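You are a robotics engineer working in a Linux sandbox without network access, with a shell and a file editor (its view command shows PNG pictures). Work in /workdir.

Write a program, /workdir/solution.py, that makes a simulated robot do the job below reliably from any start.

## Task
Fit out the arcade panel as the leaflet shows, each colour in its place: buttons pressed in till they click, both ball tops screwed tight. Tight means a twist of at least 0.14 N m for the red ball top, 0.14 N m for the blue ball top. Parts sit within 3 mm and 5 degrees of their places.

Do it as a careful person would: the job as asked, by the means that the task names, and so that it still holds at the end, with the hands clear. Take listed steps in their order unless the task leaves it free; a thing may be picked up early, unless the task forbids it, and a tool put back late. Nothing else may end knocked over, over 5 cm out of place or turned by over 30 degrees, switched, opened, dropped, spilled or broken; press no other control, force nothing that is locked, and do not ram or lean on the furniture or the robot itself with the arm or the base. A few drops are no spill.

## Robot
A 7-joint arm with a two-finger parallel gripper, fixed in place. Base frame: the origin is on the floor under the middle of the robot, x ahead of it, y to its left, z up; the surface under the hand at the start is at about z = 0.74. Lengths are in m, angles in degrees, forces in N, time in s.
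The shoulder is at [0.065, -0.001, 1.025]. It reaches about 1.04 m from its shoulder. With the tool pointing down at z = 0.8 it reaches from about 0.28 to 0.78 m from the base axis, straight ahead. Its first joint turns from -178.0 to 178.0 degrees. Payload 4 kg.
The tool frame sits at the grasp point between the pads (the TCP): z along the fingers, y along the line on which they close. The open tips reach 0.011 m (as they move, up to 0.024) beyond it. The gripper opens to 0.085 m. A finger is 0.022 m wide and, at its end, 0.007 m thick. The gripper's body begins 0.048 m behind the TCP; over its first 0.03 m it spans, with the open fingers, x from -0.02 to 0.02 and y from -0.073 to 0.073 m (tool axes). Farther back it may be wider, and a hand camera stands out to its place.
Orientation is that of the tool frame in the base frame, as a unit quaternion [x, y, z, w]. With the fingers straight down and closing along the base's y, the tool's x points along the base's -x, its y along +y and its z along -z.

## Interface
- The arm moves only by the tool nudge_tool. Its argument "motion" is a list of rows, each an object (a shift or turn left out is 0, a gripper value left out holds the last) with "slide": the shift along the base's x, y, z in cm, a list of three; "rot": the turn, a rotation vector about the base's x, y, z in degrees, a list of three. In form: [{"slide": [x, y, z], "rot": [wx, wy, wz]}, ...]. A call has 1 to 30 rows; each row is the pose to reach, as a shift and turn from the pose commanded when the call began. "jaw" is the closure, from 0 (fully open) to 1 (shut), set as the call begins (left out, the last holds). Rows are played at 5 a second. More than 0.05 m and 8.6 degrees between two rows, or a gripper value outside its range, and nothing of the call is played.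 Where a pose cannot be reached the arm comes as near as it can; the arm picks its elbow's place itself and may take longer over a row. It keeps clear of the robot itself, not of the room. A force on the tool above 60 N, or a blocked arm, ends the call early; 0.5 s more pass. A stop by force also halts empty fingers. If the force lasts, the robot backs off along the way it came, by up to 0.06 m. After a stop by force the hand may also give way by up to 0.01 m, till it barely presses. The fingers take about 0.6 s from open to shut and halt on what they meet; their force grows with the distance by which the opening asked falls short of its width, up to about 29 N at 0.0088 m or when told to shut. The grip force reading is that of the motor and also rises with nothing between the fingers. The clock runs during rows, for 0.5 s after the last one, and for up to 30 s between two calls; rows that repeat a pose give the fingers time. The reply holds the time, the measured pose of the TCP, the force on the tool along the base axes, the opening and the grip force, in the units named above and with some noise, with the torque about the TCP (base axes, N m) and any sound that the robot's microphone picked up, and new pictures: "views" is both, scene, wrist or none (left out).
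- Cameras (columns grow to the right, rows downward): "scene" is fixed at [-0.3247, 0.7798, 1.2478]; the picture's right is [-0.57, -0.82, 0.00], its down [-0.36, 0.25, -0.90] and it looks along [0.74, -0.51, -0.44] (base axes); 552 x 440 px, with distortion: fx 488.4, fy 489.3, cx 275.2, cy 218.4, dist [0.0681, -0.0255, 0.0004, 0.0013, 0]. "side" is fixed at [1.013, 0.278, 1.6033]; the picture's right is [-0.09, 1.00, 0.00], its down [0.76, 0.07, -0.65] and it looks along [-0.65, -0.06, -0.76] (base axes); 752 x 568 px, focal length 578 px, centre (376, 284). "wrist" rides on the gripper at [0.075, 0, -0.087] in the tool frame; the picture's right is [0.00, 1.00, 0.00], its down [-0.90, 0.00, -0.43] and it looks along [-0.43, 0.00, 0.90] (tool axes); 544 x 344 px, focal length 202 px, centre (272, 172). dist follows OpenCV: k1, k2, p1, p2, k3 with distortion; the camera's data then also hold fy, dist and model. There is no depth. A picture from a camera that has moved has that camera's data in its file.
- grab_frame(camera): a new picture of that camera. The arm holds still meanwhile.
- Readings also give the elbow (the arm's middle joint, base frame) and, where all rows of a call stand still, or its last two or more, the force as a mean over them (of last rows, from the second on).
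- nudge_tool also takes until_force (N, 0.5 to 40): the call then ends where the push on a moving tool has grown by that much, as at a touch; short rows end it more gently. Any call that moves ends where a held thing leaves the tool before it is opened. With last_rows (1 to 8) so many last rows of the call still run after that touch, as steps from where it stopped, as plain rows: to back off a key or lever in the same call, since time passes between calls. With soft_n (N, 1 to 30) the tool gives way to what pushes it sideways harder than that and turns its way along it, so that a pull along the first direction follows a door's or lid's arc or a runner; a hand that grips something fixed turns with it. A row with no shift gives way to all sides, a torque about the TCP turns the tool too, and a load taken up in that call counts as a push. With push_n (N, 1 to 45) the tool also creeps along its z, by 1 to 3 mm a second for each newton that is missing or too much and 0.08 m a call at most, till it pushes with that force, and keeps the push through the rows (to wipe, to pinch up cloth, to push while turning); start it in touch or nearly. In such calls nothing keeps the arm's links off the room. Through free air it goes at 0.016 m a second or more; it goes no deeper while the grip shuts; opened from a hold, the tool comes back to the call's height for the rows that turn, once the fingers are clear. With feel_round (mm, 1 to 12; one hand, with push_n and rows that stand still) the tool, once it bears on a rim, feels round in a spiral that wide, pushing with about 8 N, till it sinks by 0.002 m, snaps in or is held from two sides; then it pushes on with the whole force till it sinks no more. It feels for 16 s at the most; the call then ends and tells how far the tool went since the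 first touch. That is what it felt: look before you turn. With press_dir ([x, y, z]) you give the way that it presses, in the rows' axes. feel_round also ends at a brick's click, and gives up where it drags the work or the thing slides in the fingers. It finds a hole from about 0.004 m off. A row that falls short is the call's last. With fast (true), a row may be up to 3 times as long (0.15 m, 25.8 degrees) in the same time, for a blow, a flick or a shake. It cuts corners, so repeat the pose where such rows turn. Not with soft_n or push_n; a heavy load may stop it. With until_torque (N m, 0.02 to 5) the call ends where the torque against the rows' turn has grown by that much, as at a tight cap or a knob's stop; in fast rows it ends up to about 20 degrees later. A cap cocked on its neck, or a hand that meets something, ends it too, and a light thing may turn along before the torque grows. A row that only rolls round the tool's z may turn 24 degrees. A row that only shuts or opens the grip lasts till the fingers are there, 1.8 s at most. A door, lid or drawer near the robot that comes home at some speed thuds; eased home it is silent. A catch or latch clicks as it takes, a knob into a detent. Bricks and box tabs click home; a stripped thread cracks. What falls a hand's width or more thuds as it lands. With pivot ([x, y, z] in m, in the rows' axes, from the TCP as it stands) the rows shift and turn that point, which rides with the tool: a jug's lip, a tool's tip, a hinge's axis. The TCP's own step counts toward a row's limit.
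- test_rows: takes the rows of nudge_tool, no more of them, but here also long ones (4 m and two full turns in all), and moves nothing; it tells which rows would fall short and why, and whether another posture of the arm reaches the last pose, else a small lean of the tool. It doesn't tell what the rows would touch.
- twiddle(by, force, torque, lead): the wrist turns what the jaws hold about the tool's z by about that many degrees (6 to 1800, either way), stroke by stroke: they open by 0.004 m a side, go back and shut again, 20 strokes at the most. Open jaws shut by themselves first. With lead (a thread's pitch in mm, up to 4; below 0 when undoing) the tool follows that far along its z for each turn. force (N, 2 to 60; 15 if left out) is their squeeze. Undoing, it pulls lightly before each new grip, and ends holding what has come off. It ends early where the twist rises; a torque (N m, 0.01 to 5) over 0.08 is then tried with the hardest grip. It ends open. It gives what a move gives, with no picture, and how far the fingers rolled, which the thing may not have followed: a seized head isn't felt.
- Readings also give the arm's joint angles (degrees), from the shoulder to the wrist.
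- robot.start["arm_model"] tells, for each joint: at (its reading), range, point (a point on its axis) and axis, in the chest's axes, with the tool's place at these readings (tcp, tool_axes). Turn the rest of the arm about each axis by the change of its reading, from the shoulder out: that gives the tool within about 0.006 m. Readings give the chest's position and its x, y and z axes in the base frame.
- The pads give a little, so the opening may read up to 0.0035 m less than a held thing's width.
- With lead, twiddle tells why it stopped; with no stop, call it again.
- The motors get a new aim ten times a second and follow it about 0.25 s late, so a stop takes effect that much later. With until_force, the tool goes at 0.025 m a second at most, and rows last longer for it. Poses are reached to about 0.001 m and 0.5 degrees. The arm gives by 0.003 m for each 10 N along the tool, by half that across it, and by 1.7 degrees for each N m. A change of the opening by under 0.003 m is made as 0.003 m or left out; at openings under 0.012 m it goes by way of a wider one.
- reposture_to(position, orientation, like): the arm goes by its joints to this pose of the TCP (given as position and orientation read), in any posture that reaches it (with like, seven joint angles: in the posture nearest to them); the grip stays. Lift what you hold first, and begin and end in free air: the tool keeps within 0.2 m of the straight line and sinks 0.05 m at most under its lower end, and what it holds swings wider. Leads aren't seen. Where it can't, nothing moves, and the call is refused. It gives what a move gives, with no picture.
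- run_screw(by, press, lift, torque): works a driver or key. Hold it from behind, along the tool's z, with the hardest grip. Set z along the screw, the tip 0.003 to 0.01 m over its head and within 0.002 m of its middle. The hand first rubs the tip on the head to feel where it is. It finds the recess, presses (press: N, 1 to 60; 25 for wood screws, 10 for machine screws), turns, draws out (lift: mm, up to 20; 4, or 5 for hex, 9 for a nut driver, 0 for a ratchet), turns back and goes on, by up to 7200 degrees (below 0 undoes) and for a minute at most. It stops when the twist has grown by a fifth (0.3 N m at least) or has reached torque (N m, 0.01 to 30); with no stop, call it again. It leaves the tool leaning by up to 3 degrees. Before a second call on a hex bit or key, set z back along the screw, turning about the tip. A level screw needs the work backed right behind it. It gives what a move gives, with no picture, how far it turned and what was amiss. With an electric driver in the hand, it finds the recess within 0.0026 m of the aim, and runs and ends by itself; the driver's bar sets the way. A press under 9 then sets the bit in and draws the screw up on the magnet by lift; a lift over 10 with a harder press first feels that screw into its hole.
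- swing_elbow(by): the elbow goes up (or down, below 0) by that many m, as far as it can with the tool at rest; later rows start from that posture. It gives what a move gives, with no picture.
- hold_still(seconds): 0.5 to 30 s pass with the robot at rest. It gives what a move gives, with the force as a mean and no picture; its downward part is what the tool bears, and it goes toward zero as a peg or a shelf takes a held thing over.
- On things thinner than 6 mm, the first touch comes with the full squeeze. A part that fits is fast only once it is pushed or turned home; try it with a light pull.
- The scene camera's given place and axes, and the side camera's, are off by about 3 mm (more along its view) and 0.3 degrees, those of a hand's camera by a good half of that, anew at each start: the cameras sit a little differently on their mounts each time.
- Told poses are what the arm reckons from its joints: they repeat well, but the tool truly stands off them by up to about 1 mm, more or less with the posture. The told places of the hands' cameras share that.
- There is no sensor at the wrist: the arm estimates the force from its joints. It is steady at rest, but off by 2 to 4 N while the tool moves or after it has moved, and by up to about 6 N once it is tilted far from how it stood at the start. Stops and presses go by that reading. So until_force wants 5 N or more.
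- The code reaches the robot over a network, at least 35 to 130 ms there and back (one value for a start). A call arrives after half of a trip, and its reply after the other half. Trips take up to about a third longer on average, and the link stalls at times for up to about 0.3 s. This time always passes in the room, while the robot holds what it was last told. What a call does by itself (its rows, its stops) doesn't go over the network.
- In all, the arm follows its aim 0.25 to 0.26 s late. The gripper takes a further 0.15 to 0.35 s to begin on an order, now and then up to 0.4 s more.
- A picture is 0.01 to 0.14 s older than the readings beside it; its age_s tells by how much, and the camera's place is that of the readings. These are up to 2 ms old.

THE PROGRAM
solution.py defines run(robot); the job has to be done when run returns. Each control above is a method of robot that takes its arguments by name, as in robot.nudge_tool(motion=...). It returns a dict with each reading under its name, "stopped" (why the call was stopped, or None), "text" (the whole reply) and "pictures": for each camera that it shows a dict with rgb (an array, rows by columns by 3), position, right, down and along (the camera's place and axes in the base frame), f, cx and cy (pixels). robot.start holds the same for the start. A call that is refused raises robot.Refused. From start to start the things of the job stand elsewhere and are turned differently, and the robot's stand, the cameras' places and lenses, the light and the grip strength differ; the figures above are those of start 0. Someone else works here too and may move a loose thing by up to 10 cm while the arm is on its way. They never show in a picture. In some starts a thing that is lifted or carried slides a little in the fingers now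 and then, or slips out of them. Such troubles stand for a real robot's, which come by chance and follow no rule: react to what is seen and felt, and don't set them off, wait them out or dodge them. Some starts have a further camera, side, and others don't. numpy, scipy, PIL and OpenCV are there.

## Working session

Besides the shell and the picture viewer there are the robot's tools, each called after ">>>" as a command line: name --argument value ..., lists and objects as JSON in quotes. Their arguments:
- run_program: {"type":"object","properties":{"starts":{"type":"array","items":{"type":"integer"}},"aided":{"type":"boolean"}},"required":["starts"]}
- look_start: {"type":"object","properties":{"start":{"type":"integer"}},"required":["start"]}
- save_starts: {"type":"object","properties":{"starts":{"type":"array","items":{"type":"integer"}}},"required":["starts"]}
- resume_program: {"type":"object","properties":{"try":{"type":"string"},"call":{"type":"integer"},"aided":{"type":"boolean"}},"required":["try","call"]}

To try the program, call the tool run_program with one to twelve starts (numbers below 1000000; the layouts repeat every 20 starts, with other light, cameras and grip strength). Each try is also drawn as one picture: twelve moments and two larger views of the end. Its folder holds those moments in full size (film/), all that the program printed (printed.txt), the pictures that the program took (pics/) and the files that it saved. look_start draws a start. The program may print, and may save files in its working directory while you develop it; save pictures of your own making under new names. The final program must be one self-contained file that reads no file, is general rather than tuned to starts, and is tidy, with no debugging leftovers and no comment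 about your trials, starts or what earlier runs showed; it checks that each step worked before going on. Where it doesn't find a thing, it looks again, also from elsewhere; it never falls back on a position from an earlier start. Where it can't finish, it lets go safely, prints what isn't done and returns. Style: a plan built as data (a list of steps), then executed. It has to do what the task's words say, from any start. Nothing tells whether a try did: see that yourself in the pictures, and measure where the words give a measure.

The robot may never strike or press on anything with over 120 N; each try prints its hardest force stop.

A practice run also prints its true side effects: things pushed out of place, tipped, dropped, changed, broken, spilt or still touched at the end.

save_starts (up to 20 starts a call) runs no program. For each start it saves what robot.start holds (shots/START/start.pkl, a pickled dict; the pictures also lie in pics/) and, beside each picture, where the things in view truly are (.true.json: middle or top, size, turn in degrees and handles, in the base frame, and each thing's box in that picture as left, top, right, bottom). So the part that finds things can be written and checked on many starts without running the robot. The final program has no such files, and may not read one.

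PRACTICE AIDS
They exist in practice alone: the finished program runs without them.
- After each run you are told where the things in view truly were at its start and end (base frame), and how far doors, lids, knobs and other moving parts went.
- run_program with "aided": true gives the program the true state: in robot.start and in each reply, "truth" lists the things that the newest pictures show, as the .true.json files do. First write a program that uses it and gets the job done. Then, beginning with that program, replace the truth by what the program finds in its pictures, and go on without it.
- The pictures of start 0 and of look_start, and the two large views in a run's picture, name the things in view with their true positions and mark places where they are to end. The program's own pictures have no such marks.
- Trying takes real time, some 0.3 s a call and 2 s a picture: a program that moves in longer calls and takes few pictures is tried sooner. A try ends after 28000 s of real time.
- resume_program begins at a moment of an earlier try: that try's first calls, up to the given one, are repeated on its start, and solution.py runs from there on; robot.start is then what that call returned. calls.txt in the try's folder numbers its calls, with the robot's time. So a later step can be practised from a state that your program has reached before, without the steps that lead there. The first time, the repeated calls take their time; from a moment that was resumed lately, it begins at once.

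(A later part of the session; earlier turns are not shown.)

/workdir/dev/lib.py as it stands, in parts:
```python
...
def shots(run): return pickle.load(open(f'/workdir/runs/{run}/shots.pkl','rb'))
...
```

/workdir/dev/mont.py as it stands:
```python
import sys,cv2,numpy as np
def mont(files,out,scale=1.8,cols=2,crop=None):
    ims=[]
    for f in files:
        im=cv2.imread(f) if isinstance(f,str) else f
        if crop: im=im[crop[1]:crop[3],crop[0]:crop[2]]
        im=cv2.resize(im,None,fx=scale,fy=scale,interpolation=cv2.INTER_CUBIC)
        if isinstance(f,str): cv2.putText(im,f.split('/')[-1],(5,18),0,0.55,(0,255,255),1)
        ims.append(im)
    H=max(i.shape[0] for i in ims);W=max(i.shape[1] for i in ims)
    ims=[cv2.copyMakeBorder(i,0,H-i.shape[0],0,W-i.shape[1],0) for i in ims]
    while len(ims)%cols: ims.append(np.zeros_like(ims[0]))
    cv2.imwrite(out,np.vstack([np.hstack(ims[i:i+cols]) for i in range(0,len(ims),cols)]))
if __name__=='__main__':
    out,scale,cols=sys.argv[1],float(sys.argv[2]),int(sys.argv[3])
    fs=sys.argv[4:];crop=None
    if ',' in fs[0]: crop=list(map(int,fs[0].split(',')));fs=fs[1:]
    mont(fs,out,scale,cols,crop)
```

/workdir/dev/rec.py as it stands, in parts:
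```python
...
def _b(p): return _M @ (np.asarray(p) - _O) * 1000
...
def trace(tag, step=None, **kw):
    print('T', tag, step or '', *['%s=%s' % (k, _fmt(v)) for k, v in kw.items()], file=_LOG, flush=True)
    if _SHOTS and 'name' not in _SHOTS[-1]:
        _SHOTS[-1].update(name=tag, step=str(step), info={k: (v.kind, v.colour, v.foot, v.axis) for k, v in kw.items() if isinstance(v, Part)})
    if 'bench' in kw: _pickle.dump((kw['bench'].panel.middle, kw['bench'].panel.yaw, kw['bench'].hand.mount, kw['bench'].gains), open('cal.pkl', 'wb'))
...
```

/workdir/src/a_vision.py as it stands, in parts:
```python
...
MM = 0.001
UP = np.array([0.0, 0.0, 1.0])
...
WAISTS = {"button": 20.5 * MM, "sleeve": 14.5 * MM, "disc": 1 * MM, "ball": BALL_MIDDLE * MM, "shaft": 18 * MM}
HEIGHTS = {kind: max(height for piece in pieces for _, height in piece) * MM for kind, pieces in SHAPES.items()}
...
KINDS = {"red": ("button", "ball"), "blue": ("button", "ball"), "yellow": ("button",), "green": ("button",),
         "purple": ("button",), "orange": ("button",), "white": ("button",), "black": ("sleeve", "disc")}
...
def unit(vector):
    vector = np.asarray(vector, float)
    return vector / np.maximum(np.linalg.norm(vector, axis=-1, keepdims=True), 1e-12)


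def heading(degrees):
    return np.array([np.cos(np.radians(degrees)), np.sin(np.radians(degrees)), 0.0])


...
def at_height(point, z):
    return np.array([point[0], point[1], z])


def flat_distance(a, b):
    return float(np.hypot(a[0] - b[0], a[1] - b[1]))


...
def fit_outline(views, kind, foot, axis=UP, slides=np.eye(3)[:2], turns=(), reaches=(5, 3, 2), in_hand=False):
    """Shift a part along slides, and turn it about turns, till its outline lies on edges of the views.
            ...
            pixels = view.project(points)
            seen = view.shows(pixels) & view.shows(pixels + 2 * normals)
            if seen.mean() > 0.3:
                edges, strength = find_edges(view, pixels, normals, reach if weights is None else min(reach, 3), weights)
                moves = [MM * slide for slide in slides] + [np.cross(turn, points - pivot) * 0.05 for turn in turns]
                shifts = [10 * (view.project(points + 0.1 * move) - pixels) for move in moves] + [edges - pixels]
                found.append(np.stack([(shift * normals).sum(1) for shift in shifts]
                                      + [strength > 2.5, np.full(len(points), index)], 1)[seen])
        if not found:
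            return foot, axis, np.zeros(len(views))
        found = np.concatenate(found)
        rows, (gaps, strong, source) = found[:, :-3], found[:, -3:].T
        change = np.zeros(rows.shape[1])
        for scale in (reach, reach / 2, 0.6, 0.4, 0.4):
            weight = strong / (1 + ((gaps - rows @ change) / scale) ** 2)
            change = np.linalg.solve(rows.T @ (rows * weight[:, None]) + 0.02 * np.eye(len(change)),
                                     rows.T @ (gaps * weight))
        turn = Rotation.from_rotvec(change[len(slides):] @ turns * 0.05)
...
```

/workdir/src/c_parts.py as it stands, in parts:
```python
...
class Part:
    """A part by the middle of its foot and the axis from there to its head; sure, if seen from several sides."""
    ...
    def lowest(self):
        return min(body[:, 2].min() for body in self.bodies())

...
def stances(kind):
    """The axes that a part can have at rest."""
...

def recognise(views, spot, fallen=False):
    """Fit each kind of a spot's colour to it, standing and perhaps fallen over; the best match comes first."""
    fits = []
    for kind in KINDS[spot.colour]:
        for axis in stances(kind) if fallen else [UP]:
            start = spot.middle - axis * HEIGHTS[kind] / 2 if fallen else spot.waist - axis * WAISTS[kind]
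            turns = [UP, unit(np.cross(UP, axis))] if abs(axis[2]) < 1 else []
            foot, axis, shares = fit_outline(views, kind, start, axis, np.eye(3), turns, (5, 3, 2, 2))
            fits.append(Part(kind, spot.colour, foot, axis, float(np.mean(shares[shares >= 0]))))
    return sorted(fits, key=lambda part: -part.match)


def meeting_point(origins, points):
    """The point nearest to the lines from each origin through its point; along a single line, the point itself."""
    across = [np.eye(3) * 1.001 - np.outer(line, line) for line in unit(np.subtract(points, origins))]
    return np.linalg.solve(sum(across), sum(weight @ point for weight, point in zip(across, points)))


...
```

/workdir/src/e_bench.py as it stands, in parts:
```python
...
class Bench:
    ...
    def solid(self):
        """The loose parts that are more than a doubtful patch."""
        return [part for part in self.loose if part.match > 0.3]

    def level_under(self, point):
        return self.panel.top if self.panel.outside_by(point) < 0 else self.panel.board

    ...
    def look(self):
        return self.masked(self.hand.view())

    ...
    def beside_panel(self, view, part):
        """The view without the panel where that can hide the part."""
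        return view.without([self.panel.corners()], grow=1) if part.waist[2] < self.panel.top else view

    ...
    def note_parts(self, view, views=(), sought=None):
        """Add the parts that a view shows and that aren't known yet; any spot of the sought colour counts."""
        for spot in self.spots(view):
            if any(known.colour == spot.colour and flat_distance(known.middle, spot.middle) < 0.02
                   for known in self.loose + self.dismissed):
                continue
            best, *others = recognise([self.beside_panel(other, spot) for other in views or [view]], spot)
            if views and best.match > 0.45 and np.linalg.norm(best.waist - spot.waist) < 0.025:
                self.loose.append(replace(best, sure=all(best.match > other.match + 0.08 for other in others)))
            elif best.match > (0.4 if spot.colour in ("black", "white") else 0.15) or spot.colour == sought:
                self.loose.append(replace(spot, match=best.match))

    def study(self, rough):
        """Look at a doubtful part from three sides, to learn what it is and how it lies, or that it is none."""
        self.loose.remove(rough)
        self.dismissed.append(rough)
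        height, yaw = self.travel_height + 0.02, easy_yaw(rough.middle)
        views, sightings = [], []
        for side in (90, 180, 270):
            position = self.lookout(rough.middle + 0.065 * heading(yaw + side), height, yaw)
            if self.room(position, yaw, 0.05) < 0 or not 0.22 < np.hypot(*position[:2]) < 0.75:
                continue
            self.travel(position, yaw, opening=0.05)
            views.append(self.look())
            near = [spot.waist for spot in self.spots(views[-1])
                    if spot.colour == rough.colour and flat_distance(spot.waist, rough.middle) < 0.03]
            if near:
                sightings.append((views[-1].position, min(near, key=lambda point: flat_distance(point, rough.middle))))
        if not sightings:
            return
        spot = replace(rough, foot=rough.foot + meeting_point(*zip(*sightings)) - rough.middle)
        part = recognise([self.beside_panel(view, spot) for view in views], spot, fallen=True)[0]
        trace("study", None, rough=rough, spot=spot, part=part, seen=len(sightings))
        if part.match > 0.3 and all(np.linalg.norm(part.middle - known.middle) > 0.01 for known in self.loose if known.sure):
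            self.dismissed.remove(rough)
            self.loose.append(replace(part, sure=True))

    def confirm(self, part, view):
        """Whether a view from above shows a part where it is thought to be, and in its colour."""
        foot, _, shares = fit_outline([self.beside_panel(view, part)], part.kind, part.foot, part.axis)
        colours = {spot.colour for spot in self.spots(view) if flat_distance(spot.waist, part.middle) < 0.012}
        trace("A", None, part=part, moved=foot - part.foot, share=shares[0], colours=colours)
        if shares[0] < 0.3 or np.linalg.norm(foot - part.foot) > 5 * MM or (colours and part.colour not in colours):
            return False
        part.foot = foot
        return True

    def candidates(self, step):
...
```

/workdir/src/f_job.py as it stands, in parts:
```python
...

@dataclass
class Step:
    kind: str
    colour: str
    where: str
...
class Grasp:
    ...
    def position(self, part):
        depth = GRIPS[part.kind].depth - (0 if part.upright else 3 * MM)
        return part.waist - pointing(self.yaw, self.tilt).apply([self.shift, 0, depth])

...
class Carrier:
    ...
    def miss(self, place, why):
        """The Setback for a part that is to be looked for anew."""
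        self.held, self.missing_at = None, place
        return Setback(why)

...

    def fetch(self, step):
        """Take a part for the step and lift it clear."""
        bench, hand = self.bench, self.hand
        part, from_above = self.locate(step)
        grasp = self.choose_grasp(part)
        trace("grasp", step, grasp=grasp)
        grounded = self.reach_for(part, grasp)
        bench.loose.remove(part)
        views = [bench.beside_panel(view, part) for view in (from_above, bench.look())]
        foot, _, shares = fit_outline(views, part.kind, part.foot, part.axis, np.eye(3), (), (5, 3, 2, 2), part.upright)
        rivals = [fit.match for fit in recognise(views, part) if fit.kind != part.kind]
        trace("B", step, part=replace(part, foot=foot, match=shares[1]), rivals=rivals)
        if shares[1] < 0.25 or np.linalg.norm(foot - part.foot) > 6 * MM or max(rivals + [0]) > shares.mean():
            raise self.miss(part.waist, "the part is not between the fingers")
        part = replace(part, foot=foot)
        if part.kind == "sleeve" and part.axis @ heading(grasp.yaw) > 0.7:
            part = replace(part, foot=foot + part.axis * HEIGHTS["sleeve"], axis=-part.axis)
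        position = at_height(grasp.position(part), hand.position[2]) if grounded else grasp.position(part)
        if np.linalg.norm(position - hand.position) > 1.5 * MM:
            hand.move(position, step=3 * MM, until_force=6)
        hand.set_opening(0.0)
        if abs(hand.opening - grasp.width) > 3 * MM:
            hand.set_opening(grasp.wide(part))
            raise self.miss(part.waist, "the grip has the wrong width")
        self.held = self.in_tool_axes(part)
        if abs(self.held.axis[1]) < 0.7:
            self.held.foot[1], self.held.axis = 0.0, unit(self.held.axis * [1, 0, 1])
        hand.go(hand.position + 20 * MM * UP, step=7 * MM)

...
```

```bash
cd /workdir && for r in 40 42; do echo == $r; grep -E "^(T (study|set down|grasp|A|B)|P )" runs/012_start$r/log.txt | cut -c1-250 | sed -e 's/ at player [12] [a-z]* *[0-9]*//' -e 's/np.float64//g' -e 's/  */ /g' | awk '/DROP (white|black|purple)/{f=1} f' | grep -v "has slipped\|has dropped" | head -48; done
```

```text
== 40
P DROP purple button at [-359.1 5.1 160.9] ['thud']
T study rough=<purple button [-358.5 5.7 -2.6] ax[ 0 0 100] m0.71 > spot=<purple button [-358.6 4.8 7. ] ax[ 0 0 100] m0.71 > part=<purple button [-358. 4.4 -0.2] ax[ 0 0 100] m0.63 > seen=3
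T A part=<purple button [-358. 4.4 -0.2] ax[ 0 0 100] m0.63 sure> moved=[-0.2 0.1 0. ] share=0.5993 colours={'purple'}
T grasp purple button grasp=Grasp(yaw=(-119.99567556895369), tilt=0, shift=0.0, width=0.034, drawback=0.0)
T B purple button part=<purple button [-358.2 4.2 0.8] ax[ 0 0 100] m0.80 sure> rivals=[]
T A part=<white button [370.3 71.3 1.3] ax[ 0 0 100] m0.68 sure> moved=[-0.4 -0.1 0. ] share=0.9126 colours={'white'}
T grasp white button grasp=Grasp(yaw=(-134.9956755689537), tilt=0, shift=0.0, width=0.034, drawback=0.0)
T B white button part=<white button [370.1 70.7 0.6] ax[ 0 0 100] m0.72 sure> rivals=[]
P DROP white button at [201.9 149.3 160.9] ['snap']
T study rough=<white button [198.8 188.3 67.4] ax[ 0 0 100] m0.80 > spot=<white button [197.8 188.5 74.7] ax[ 0 0 100] m0.80 > part=<white button [198.8 187.5 97.9] ax[ 0 0 -100] m0.79 > seen=3
T A part=<white button [198.8 187.5 97.9] ax[ 0 0 -100] m0.79 sure> moved=[ 0.3 -0.2 0. ] share=0.6385 colours={'white'}
T grasp white button grasp=Grasp(yaw=(-134.9956755689537), tilt=0, shift=0.0, width=0.034, drawback=0.001)
T B white button part=<white button [199.2 187.6 98.6] ax[ 0 0 -100] m0.76 sure> rivals=[]
P white button: the part has to be stood up first
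T set down held=<white button [ 0. 0. -5.] ax[ 0 0 100] m0.79 sure> tilt=-68 yaw=-196.3975 merit=0.0073
T study rough=<white button [-200.5 88.2 93.6] ax[ 89 -26 -37] m0.79 > spot=<white button [-208.9 77. 101. ] ax[ 89 -26 -37] m0.79 > part=<white button [-206.7 74.8 84. ] ax[ 94 -29 15] m0.80 > seen=3
T A part=<white button [-206.7 74.8 84. ] ax[ 94 -29 15] m0.80 sure> moved=[-0. 0.1 0. ] share=0.7725 colours={'white'}
T grasp white button grasp=Grasp(yaw=-197.28852938537676, tilt=15, shift=0.0, width=0.034, drawback=0.0)
T B white button part=<white button [-206.8 75. 84.1] ax[ 94 -29 15] m0.63 sure> rivals=[]
P white button: the part has to be stood up first
T set down held=<white button [-19.3 0. 20.3] ax[ 92 0 -40] m0.80 sure> tilt=-66.5729 yaw=-213.2465 merit=0.0073
T study rough=<white button [-189.1 205.1 69.8] ax[ 0 0 100] m0.80 > spot=<white button [-189.9 205.1 77.3] ax[ 0 0 100] m0.80 > part=<white button [-189.4 204.5 71. ] ax[ 0 0 100] m0.85 > seen=3
T A part=<white button [-189.4 204.5 71. ] ax[ 0 0 100] m0.85 sure> moved=[-0. 0.1 0. ] share=0.8780 colours={'white'}
T grasp white button grasp=Grasp(yaw=(-134.9956755689537), tilt=0, shift=0.0, width=0.034, drawback=0.0)
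T B white button part=<white button [-189.4 204.5 71.2] ax[ 0 0 100] m0.74 sure> rivals=[]
T A part=<black sleeve [-88.6 -1. 5.9] ax[ 0 0 100] m0.89 sure> moved=[-0.5 0.1 0. ] share=0.8629 colours={'black'}
T grasp black sleevegrasp=Grasp(yaw=(-134.9956755689537), tilt=0, shift=0.0, width=0.0144, drawback=0.0)
T B black sleevepart=<black sleeve [-88.9 -1.3 6.2] ax[ 0 0 100] m0.87 sure> rivals=[0.2978]
P DROP black sleeveat [-160.7 97.3 160.9] ['snap']
T study rough=<black sleeve [-383.9 29.4 3.4] ax[ 0 0 100] m0.45 > spot=<black sleeve [-398.8 29.3 3.4] ax[ 0 0 100] m0.45 > part=<black sleeve [-386. 28.2 22.8] ax[-65 75 -15] m0.27 > seen=1
T study rough=<black sleeve [-160.2 129.4 73.4] ax[ 0 0 100] m0.56 > spot=<black sleeve [-159.4 127.7 63.2] ax[ 0 0 100] m0.56 > part=<black sleeve [-158.6 112. 81.4] ax[51 86 -2] m0.47 > seen=3
T A part=<black sleeve [-158.6 112. 81.4] ax[51 86 -2] m0.47 sure> moved=[-0.6 -0.2 0. ] share=0.4979 colours={'black'}
T grasp black sleevegrasp=Grasp(yaw=-210.5724902718948, tilt=0, shift=0.0, width=0.029, drawback=0.005)
T B black sleevepart=<black sleeve [-161.7 110.5 76.3] ax[51 86 -2] m0.50 sure> rivals=[0.1475]
P black sleeve: the part has to be stood up first
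T set down held=<black sleeve [ 0.3 14.8 18.4] ax[ 0 -100 1] m0.47 sure> tilt=0.0000 yaw=-166.3975 merit=0.0076
T study rough=<black sleeve [-172.5 90. 76.1] ax[-24 97 -2] m0.47 > spot=<black sleeve [-167.5 92.7 70.1] ax[-24 97 -2] m0.47 > part=<black sleeve [-179.9 100.2 55.4] ax[ 0 0 100] m0.00 > seen=3
T study rough=<black disc [-166.7 108.4 86.9] ax[ 0 0 100] m0.35 > spot=<black disc [-180.3 100.6 70. ] ax[ 0 0 100] m0.35 > part=<black sleeve [-170.8 91.1 75.2] ax[-22 97 0] m0.46 > seen=3
T A part=<black sleeve [-170.8 91.1 75.2] ax[-22 97 0] m0.46 sure> moved=[0.1 1.7 0. ] share=0.4476 colours={'black'}
T grasp black sleevegrasp=Grasp(yaw=-257.0435240989641, tilt=15, shift=0.0, width=0.0144, drawback=0.0)
T B black sleevepart=<black sleeve [-172.9 91.1 77.1] ax[-22 97 0] m0.73 sure> rivals=[0.1936]
P black sleeve: the part has to be stood up first
T set down held=<black sleeve [-13.3 0. 23.7] ax[ 97 0 -26] m0.46 sure> tilt=-68 yaw=-196.3975 merit=0.0073
T study rough=<black sleeve [-186.9 96.3 70. ] ax[12 -3 99] m0.46 > spot=<black sleeve [-186.7 95.9 66.4] ax[12 -3 99] m0.46 > part=<black sleeve [-187.5 95.2 69.4] ax[ 0 0 100] m0.64 > seen=3
T A part=<black sleeve [-187.5 95.2 69.4] ax[ 0 0 100] m0.64 sure> moved=[-0.5 0.1 0. ] share=0.5527 colours={'black'}
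T grasp black sleevegrasp=Grasp(yaw=(-134.9956755689537), tilt=0, shift=0.0, width=0.0144, drawback=0.0)
T B black sleevepart=<black sleeve [-187.6 95.1 70.5] ax[ 0 0 100] m0.76 sure> rivals=[0.1465]
T A part=<black disc [-154.7 -1.3 15.8] ax[ 0 0 100] m0.77 sure> moved=[0.1 0.6 0. ] share=0.8931 colours={'black'}
== 42
P DROP white button at [-293.5 73.2 160.6] ['thud']
T study rough=<white button [-362.5 114.2 -2.9] ax[ 0 0 100] m0.48 > spot=<white button [-362.3 112.6 3.2] ax[ 0 0 100] m0.48 > part=<white button [-362.5 114.3 27.5] ax[ 0 0 -100] m0.60 > seen=3
T A part=<white button [-362.5 114.3 27.5] ax[ 0 0 -100] m0.60 sure> moved=[-0.1 -0.3 0. ] share=0.4569 colours={'white'}
T grasp white button grasp=Grasp(yaw=(-120.02172130201112), tilt=15, shift=0.0, width=0.034, drawback=0.0)
T B white button part=<white button [-362.2 114.4 28.1] ax[ 0 0 -100] m0.43 sure> rivals=[]
P white button: the part has to be stood up first
T set down held=<white button [-3.9 0. -2. ] ax[26 0 97] m0.60 sure> tilt=-68 yaw=-71.2961 merit=0.0073
T study rough=<white button [ 84. 201.5 90.8] ax[-31 94 -12] m0.60 > spot=<white button [ 88.9 196.3 91.2] ax[-31 94 -12] m0.60 > part=<white button [ 88.9 196.2 83.8] ax[-36 92 17] m0.71 > seen=3
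T A part=<white button [ 88.9 196.2 83.8] ax[-36 92 17] m0.71 sure> moved=[ 0.4 -0.2 0. ] share=0.6463 colours={'white'}
T grasp white button grasp=Grasp(yaw=-68.55226681887905, tilt=15, shift=0.0, width=0.034, drawback=0.0)
T B white button part=<white button [ 89. 196.5 84.2] ax[-36 92 17] m0.68 sure> rivals=[]
P white button: the part has to be stood up first
T set down held=<white button [-19.1 0. 19.5] ax[ 91 0 -42] m0.71 sure> tilt=-65.4117 yaw=-71.2961 merit=0.0075
T study rough=<white button [ 65.2 210.9 70.8] ax[ 0 0 100] m0.71 > spot=<white button [ 65.6 213. 79.6] ax[ 0 0 100] m0.71 > part=<white button [ 65. 210.5 70.1] ax[ 0 0 100] m0.74 > seen=3
T A part=<white button [ 65. 210.5 70.1] ax[ 0 0 100] m0.74 sure> moved=[ 0.1 -0.4 0. ] share=0.8025 colours={'white'}
T grasp white button grasp=Grasp(yaw=(-135.02172130201112), tilt=0, shift=0.0, width=0.034, drawback=0.0)
T B white button part=<white button [ 65.2 210.3 70.7] ax[ 0 0 100] m0.66 sure> rivals=[]
T A part=<purple button [-370.1 1. -0.4] ax[ 0 0 100] m0.62 sure> moved=[0.2 0.3 0. ] share=0.6586 colours={'purple'}
T grasp purple button grasp=Grasp(yaw=(-135.02172130201112), tilt=0, shift=0.0, width=0.034, drawback=0.0)
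T B purple button part=<purple button [-369.9 0.6 0. ] ax[ 0 0 100] m0.56 sure> rivals=[]
P DROP purple button at [-265.8 39.6 160.6] ['thud']
T study rough=<purple button [-313.4 34.3 -2.9] ax[ 0 0 100] m0.48 > spot=<purple button [-315.6 33.3 1.7] ax[ 0 0 100] m0.48 > part=<purple button [-313.3 21.6 -3. ] ax[38 52 76] m0.36 > seen=3
T A part=<purple button [-313.3 21.6 -3. ] ax[38 52 76] m0.36 sure> moved=[-0.2 1.7 0. ] share=0.2595 colours={'purple'}
P purple button: the part is no longer where it was
T study rough=<purple button [-315.5 33.9 -2.9] ax[ 0 0 100] m0.31 > spot=<purple button [-315.5 33.1 1.2] ax[ 0 0 100] m0.31 > part=<purple button [-315.8 34.1 27.7] ax[ 0 0 -100] m0.38 > seen=3
T A part=<purple button [-315.8 34.1 27.7] ax[ 0 0 -100] m0.38 sure> moved=[-0.1 0.5 0. ] share=0.3520 colours={'purple'}
T grasp purple button grasp=Grasp(yaw=(-120.02172130201112), tilt=0, shift=0.0, width=0.034, drawback=0.001)
T B purple button part=<purple button [-315.5 33.7 27.3] ax[ 0 0 -100] m0.29 sure> rivals=[]
P purple button: the part has to be stood up first
T set down held=<purple button [-0.8 0. -4.3] ax[ 0 0 100] m0.38 sure> tilt=-68 yaw=-71.2961 merit=0.0073
T study rough=<purple button [ 82.5 201.7 95.7] ax[-30 88 -37] m0.38 > spot=<purple button [ 95.5 201.7 93.4] ax[-30 88 -37] m0.38 > part=<purple button [ 95.9 200.8 84.2] ax[-31 94 15] m0.58 > seen=3
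T A part=<purple button [ 95.9 200.8 84.2] ax[-31 94 15] m0.58 sure> moved=[ 0.3 -0.1 0. ] share=0.4984 colours={'purple'}
T grasp purple button grasp=Grasp(yaw=-71.88371870544341, tilt=15, shift=0.0, width=0.034, drawback=0.0)
T B purple button part=<purple button [ 96.1 201. 84.4] ax[-31 94 15] m0.42 sure> rivals=[]
P purple button: the part has to be stood up first
T set down held=<purple button [-18.6 0. 19.2] ax[ 92 0 -40] m0.58 sure> tilt=-66.5784 yaw=-71.2961 merit=0.0075
T study rough=<purple button [ 64.7 209.9 70.9] ax[ 0 0 100] m0.58 > spot=<purple button [ 64.4 210.2 75.5] ax[ 0 0 100] m0.58 > part=<purple button [ 64.6 209.4 69.8] ax[ 0 0 100] m0.51 > seen=3
T A part=<purple button [ 64.6 209.4 69.8] ax[ 0 0 100] m0.51 sure> moved=[-0.2 0.3 0. ] share=0.6393 colours={'purple'}
T grasp purple button grasp=Grasp(yaw=(-135.02172130201112), tilt=0, shift=0.0, width=0.034, drawback=0.0)
T B purple button part=<purple button [ 64.3 209.5 70.4] ax[ 0 0 100] m0.54 sure> rivals=[]
T A part=<white button [370.4 70.6 -0.4] ax[ 0 0 100] m0.56 sure> moved=[-0. 0.6 0. ] share=0.9083 colours={'white'}
T grasp white button grasp=Grasp(yaw=(-135.02172130201112), tilt=0, shift=0.0, width=0.034, drawback=0.0)
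T B white button part=<white button [369.9 71.1 0.6] ax[ 0 0 100] m0.55 sure> rivals=[]
P DROP white button at [370. 71. 150.9] ['thud']
T study rough=<white button [371.4 71.5 -2.9] ax[ 0 0 100] m0.53 > spot=<white button [370.4 71.9 7.1] ax[ 0 0 100] m0.53 > part=<white button [369.9 71.4 -0. ] ax[ 0 0 100] m0.61 > seen=3
T A part=<white button [369.9 71.4 -0. ] ax[ 0 0 100] m0.61 sure> moved=[ 0. -0.4 0. ] share=0.9078 colours={'white'}
T grasp white button grasp=Grasp(yaw=(-135.02172130201112), tilt=0, shift=0.0, width=0.034, drawback=0.0)
T B white button part=<white button [370. 71.2 0. ] ax[ 0 0 100] m0.63 sure> rivals=[]
```

```bash
cd /workdir && f(){ grep -E "^(T (study|set down|grasp|A|B|setback)|P )" runs/012_start$1/log.txt | cut -c1-250 | sed -e 's/ at player [12] [a-z]* *[0-9]*//' -e 's/np.float64//g' -e 's/  */ /g' | awk "/DROP $2/{f=1} f" | grep -v "has slipped\|has dropped" | head -$3; }; f 40 "black disc" 12; echo; f 41 "white" 8; echo;  f 41 "black disc" 14; echo; f 42 "black sleeve" 20; grep -m2 "out of reach" runs/012_start41/log.txt | cut -c1-400
```

```text
P DROP black discat [-166.5 41. 160.9] ['thud']
T setback black discview=#108
T setback black discview=#109
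T study rough=<black sleeve [-389.8 31.8 3.4] ax[ 0 0 100] m0.30 > spot=<black sleeve [-396.1 29.6 3.4] ax[ 0 0 100] m0.30 > part=<black sleeve [-385.4 25.8 16.2] ax[-49 82 30] m0.34 > seen=1
T study rough=<black disc [-172.7 38.7 16.9] ax[ 0 0 100] m0.71 > spot=<black disc [-169.6 37.7 15.1] ax[ 0 0 100] m0.71 > part=<black disc [-168.2 39.4 0.3] ax[ 0 0 100] m0.92 > seen=3
T A part=<black disc [-168.2 39.4 0.3] ax[ 0 0 100] m0.92 sure> moved=[-0. -0.1 0. ] share=0.8762 colours={'black'}
T grasp black discgrasp=Grasp(yaw=(-134.9956755689537), tilt=0, shift=0.005, width=0.04, drawback=0.00125)
T B black discpart=<black disc [-168.1 39.6 1.7] ax[ 0 0 100] m-1.00 sure> rivals=[0.6083]
P black disc: the part is not between the fingers
T setback black discview=#126
T study rough=<black disc [-168.5 39.9 16.9] ax[ 0 0 100] m0.94 > spot=<black disc [-169.8 37.6 16.4] ax[ 0 0 100] m0.94 > part=<black sleeve [-169.4 18.3 16.9] ax[ 61 54 -58] m0.32 > seen=3
T study rough=<black sleeve [-185.4 162.9 73.4] ax[ 0 0 100] m0.17 > spot=<black sleeve [-185.6 160.9 73.4] ax[ 0 0 100] m0.17 > part=<black sleeve [-172. 169.7 75.6] ax[-97 0 24] m0.31 > seen=1

P DROP white button at [238.4 133.7 161.4] ['snap']
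T setback white button view=#22
T setback white button view=#23
T study rough=<white button [392.7 219.9 -2.1] ax[ 0 0 100] m0.36 > spot=<white button [396.5 226.8 6.6] ax[ 0 0 100] m0.36 > part=<white button [409.2 229.3 15. ] ax[-85 50 18] m0.79 > seen=2
P white button: a move ended early (out of reach)
T setback white button view=#27
P white button: a move ended early (out of reach)
T setback white button view=#28

P DROP black discat [-161.6 22.9 161.4] ['thud']
T setback black discview=#65
T setback black discview=#66
T study rough=<black sleeve [-168. 28.1 3.9] ax[ 0 0 100] m0.61 > spot=<black sleeve [-167.4 29.6 -5.4] ax[ 0 0 100] m0.61 > part=<black disc [-168.5 30.2 4.6] ax[ 0 0 100] m0.61 > seen=3
T A part=<black disc [-168.5 30.2 4.6] ax[ 0 0 100] m0.61 sure> moved=[0.5 0.3 0. ] share=0.5988 colours={'black'}
T grasp black discgrasp=Grasp(yaw=(-134.97631320722547), tilt=0, shift=-0.005, width=0.04, drawback=0.00125)
T B black discpart=<black disc [-168.2 31.1 9. ] ax[ 0 0 100] m-1.00 sure> rivals=[0.5021]
P black disc: the part is not between the fingers
T setback black discview=#73
T study rough=<black disc [-168.7 31.9 17.4] ax[ 0 0 100] m0.80 > spot=<black disc [-166.9 30.1 9. ] ax[ 0 0 100] m0.80 > part=<black disc [-168.7 30.3 5.1] ax[ 0 0 100] m0.59 > seen=3
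T A part=<black disc [-168.7 30.3 5.1] ax[ 0 0 100] m0.59 sure> moved=[0.7 0.2 0. ] share=0.6786 colours={'black'}
T grasp black discgrasp=Grasp(yaw=(-134.97631320722547), tilt=0, shift=-0.005, width=0.04, drawback=0.00125)
T B black discpart=<black disc [-168. 31.3 8.5] ax[ 0 0 100] m-1.00 sure> rivals=[0.6172]
P black disc: the part is not between the fingers

P DROP black sleeveat [-162.3 99.9 160.6] ['snap']
T setback black sleeveview=#74
T setback black sleeveview=#75
T study rough=<black sleeve [-163.2 98.2 73.1] ax[ 0 0 100] m0.57 > spot=<black sleeve [-161.3 94.7 66. ] ax[ 0 0 100] m0.57 > part=<black sleeve [-162.5 96.1 69.5] ax[ 0 0 100] m0.66 > seen=3
T A part=<black sleeve [-162.5 96.1 69.5] ax[ 0 0 100] m0.66 sure> moved=[0.8 2. 0. ] share=0.2472 colours={'black'}
P black sleeve: the part is no longer where it was
T setback black sleeveview=#81
T study rough=<black sleeve [-161.5 96.6 73.1] ax[ 0 0 100] m0.34 > spot=<black sleeve [-161.3 95. 66.3] ax[ 0 0 100] m0.34 > part=<black sleeve [-162.6 96.1 69.8] ax[ 0 0 100] m0.67 > seen=3
T A part=<black sleeve [-162.6 96.1 69.8] ax[ 0 0 100] m0.67 sure> moved=[ 0.7 -0.2 0. ] share=0.2465 colours={'black'}
P black sleeve: the part is no longer where it was
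T setback black sleeveview=#87
T study rough=<black sleeve [-161.6 97.1 73.1] ax[ 0 0 100] m0.33 > spot=<black sleeve [-161.4 94.8 66.7] ax[ 0 0 100] m0.33 > part=<black sleeve [-162.4 96.1 70.2] ax[ 0 0 100] m0.67 > seen=3
T A part=<black sleeve [-162.4 96.1 70.2] ax[ 0 0 100] m0.67 sure> moved=[ 0.5 -0.3 0. ] share=0.2954 colours={'black'}
P black sleeve: the part is no longer where it was
T setback black sleeveview=#95
T study rough=<black sleeve [-162.6 96.4 73.1] ax[ 0 0 100] m0.35 > spot=<black sleeve [-161.5 94.8 66.1] ax[ 0 0 100] m0.35 > part=<black sleeve [-162.7 96.1 70. ] ax[ 0 0 100] m0.70 > seen=3
T A part=<black sleeve [-162.7 96.1 70. ] ax[ 0 0 100] m0.70 sure> moved=[-0.4 0.6 0. ] share=0.3610 colours={'black'}
T grasp black sleevegrasp=Grasp(yaw=(-135.02172130201112), tilt=0, shift=0.0, width=0.0144, drawback=0.0)
T B black sleevepart=<black sleeve [-162.7 95.7 69.8] ax[ 0 0 100] m0.82 sure> rivals=[0.0847]
T A part=<black disc [-154.6 -1.2 15.1] ax[ 0 0 100] m0.81 sure> moved=[0.1 0.4 0. ] share=0.8255 colours={'black'}
c89 nudge t133.7 [347.8 228.1 174.8] y-132 o50.4 F [-1.1, 1.4, -0.1] Tz -0.08 {'jaw': 0.4117647058823529}  {'out of reach, approached as far as the arm can': 'row 6 (row 6: joint 4 at its end (1 is at the shoulder); short by 0.007 m and 8.0 degrees)'}
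P white button at player 2 back 2: a move ended early (out of reach)
```

```bash
cd /workdir/dev && python3 - <<'EOF'
import pickle,cv2
from mont import mont
ims=[]
for run,ids in (('012_start40',[126,128]),('012_start41',[73,71]),('012_start42',[80,81])):
    S=pickle.load(open(f'/workdir/runs/{run}/shots.pkl','rb'))
    for i in ids:
        im=S[i]['pic']['rgb'][:,:,::-1].copy(); cv2.putText(im,f'{run} {i}',(5,18),0,0.55,(0,255,255),1); ims.append(im)
mont(ims,'/workdir/pics/m1.png',1,2)
EOF
```

```text
(no output)
```

View /workdir/pics/m1.png

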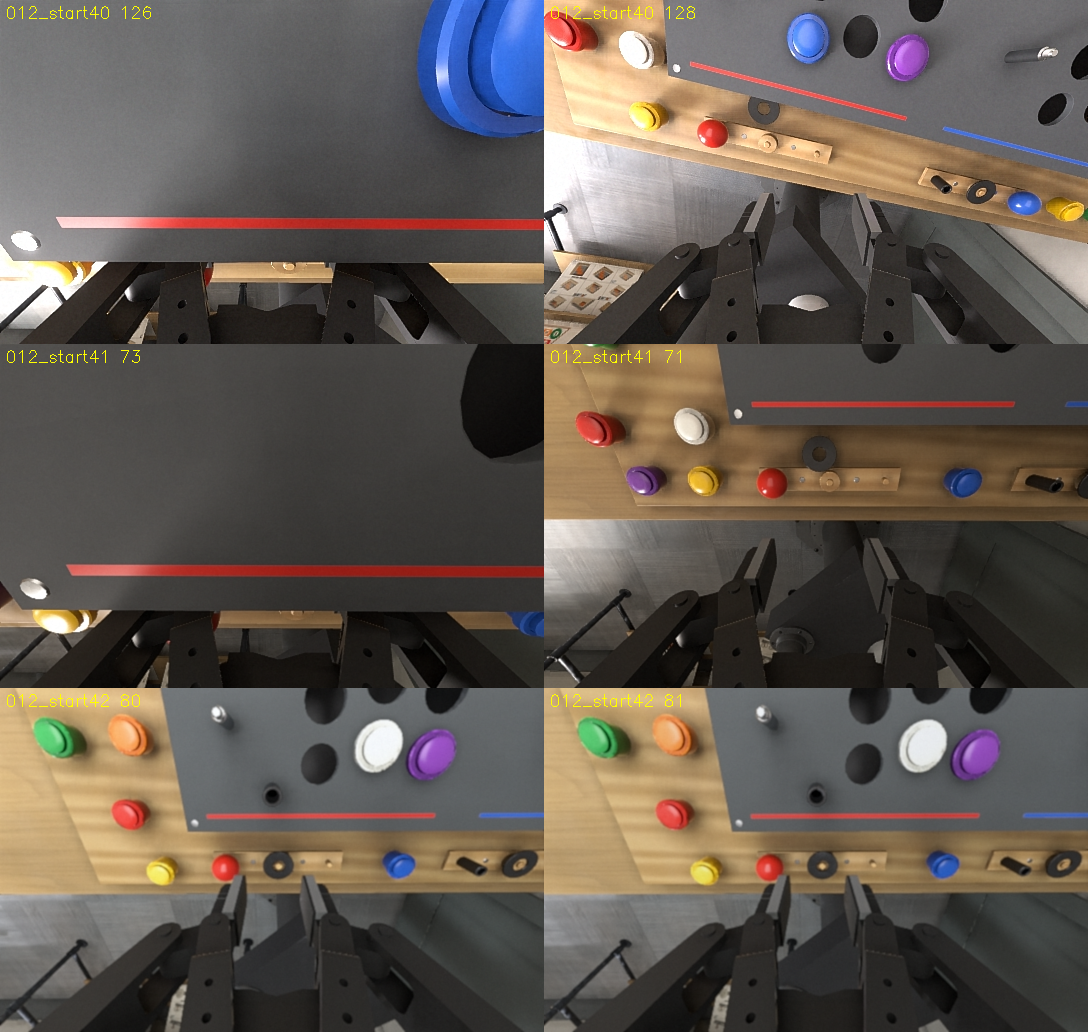

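```bash
cd /workdir && python3 - <<'EOF'
def sub(path, old, new, count=1):
    s = open(path).read()
    assert old in s, (path, old)
    open(path, 'w').write(s.replace(old, new, count))
C, E, F = 'src/c_parts.py', 'src/e_bench.py', 'src/f_job.py'
s = open(C).read()
a, b = s.index('def recognise('), s.index('def meeting_point(')
s = s[:a] + '''def best_fits(views, guesses):
    """Fit each of the guessed parts to the views; the best match comes first."""
    fits = []
    for guess in guesses:
        turns = [UP, unit(np.cross(UP, guess.axis))] if abs(guess.axis[2]) < 1 else []
        foot, axis, shares = fit_outline(views, guess.kind, guess.foot, guess.axis, np.eye(3), turns, (5, 3, 2, 2))
        fits.append(Part(guess.kind, guess.colour, foot, axis, float(shares[shares >= 0].mean())))
    return sorted(fits, key=lambda part: -part.match)


def standing_guesses(spot):
    """Each kind of a spot's colour, standing at that spot."""
    return [Part(kind, spot.colour, spot.waist - WAISTS[kind] * UP, UP) for kind in KINDS[spot.colour]]


def fallen_guesses(colour, middle, eye, level):
    """Each kind of a colour in each stance: about a middle, and slid along the line of sight onto a level."""
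    guesses = [Part(kind, colour, middle - axis * HEIGHTS[kind] / 2, axis) for kind in KINDS[colour] for axis in stances(kind)]
    sight = (middle - eye) / (middle - eye)[2]
    return guesses + [replace(guess, foot=guess.foot + sight * (level - guess.lowest())) for guess in guesses]


''' + s[b:]
open(C, 'w').write(s)
sub(E, '''recognise([self.beside_panel(other, spot) for other in views or [view]], spot)''',
       '''best_fits([self.beside_panel(other, spot) for other in views or [view]], standing_guesses(spot))''')
sub(E, '''        spot = replace(rough, foot=rough.foot + meeting_point(*zip(*sightings)) - rough.middle)
        part = recognise([self.beside_panel(view, spot) for view in views], spot, fallen=True)[0]
        trace("study", None, rough=rough, spot=spot, part=part, seen=len(sightings))
        if part.match > 0.3 and all(np.linalg.norm(part.middle - known.middle) > 0.01 for known in self.loose if known.sure):
            self.dismissed.remove(rough)
''', '''        eyes, points = zip(*sightings)
        middle = meeting_point(eyes, points)
        guesses = fallen_guesses(rough.colour, middle, np.mean(eyes, axis=0), self.level_under(middle))
        fits = best_fits([self.beside_panel(view, rough) for view in views], guesses)
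        part = max(fits, key=lambda fit: fit.match - (0.05 if 0.25 < abs(fit.axis[2]) < 1 else 0))
        trace("study", None, rough=rough, middle=_b(middle) / 1000, part=part, seen=len(sightings))
        known = any(np.linalg.norm(part.middle - other.middle) < 0.01 for other in self.loose if other.sure)
        if part.match > (0.4 if part.colour in FAINT_COLOURS else 0.25) and not known:
            self.dismissed.remove(rough)
''')
sub(E, '''(0.4 if spot.colour in ("black", "white") else 0.15)''', '''(0.4 if spot.colour in FAINT_COLOURS else 0.15)''')
sub(E, '''        if shares[0] < 0.3 or np.linalg.norm(foot - part.foot) > 5 * MM or (colours and part.colour not in colours):
            return False
        part.foot = foot
        return True
''', '''        outlined = shares[0] > 0.3 and np.linalg.norm(foot - part.foot) < 5 * MM
        if outlined:
            part.foot = foot
        return part.colour in colours or (outlined and not colours) or shares[0] < 0
''')
sub(E, '''flat_distance(spot.waist, part.middle) < 0.012}''', '''flat_distance(spot.waist, part.middle) < 0.01}''')
sub(E, '''        return [part for part in self.loose if part.match > 0.3]''', '''        return [part for part in self.loose if part.sure or part.match > 0.3]''')
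sub('src/a_vision.py', '''

@dataclass
class Grip:''', '''# Colours that shadows and glare can mimic.
FAINT_COLOURS = ("black", "white")


@dataclass
class Grip:''')
sub('src/a_vision.py', '''        if not found:
            return foot, axis, np.zeros(len(views))''', '''        if not found:
            return foot, axis, -np.ones(len(views))''')
sub(C, '''float(shares[shares >= 0].mean())''', '''shares.clip(0).sum() / max((shares >= 0).sum(), 1)''')
s = open(F).read()
a, b = s.index('        views = [bench.beside_panel(view, part) for view in (from_above'), s.index('        position = at_height(grasp.position(part), hand.position[2])')
s = s[:a] + '''        part = self.see_between_fingers(part, from_above)
        if part.kind == "sleeve" and part.axis @ heading(grasp.yaw) > 0.7:
            part = replace(part, foot=part.foot + part.axis * HEIGHTS["sleeve"], axis=-part.axis)
''' + s[b:]
open(F, 'w').write(s)
sub(F, '''    def fetch(self, step):''', '''    def see_between_fingers(self, part, from_above):
        """The part as it is seen from above and from the open hand, unless the panel hides it there."""
        views = [self.bench.beside_panel(view, part) for view in (from_above, self.bench.look())]
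        foot, _, shares = fit_outline(views, part.kind, part.foot, part.axis, np.eye(3), (), (5, 3, 2, 2), part.upright)
        rivals = best_fits(views, [guess for guess in standing_guesses(part) if guess.kind != part.kind])
        trace("B", None, part=replace(part, foot=foot, match=shares[1]), rivals=rivals)
        if shares[1] < 0:
            return part
        if shares[1] < 0.2 or np.linalg.norm(foot - part.foot) > 7 * MM or (rivals and rivals[0].match > shares.mean() + 0.05):
            raise self.miss(part.waist, "the part is not between the fingers")
        return replace(part, foot=foot)

    def fetch(self, step):''')
EOF
dev/build.sh; grep -n "recognise" src/*.py
```

```text
1490 solution.py
```

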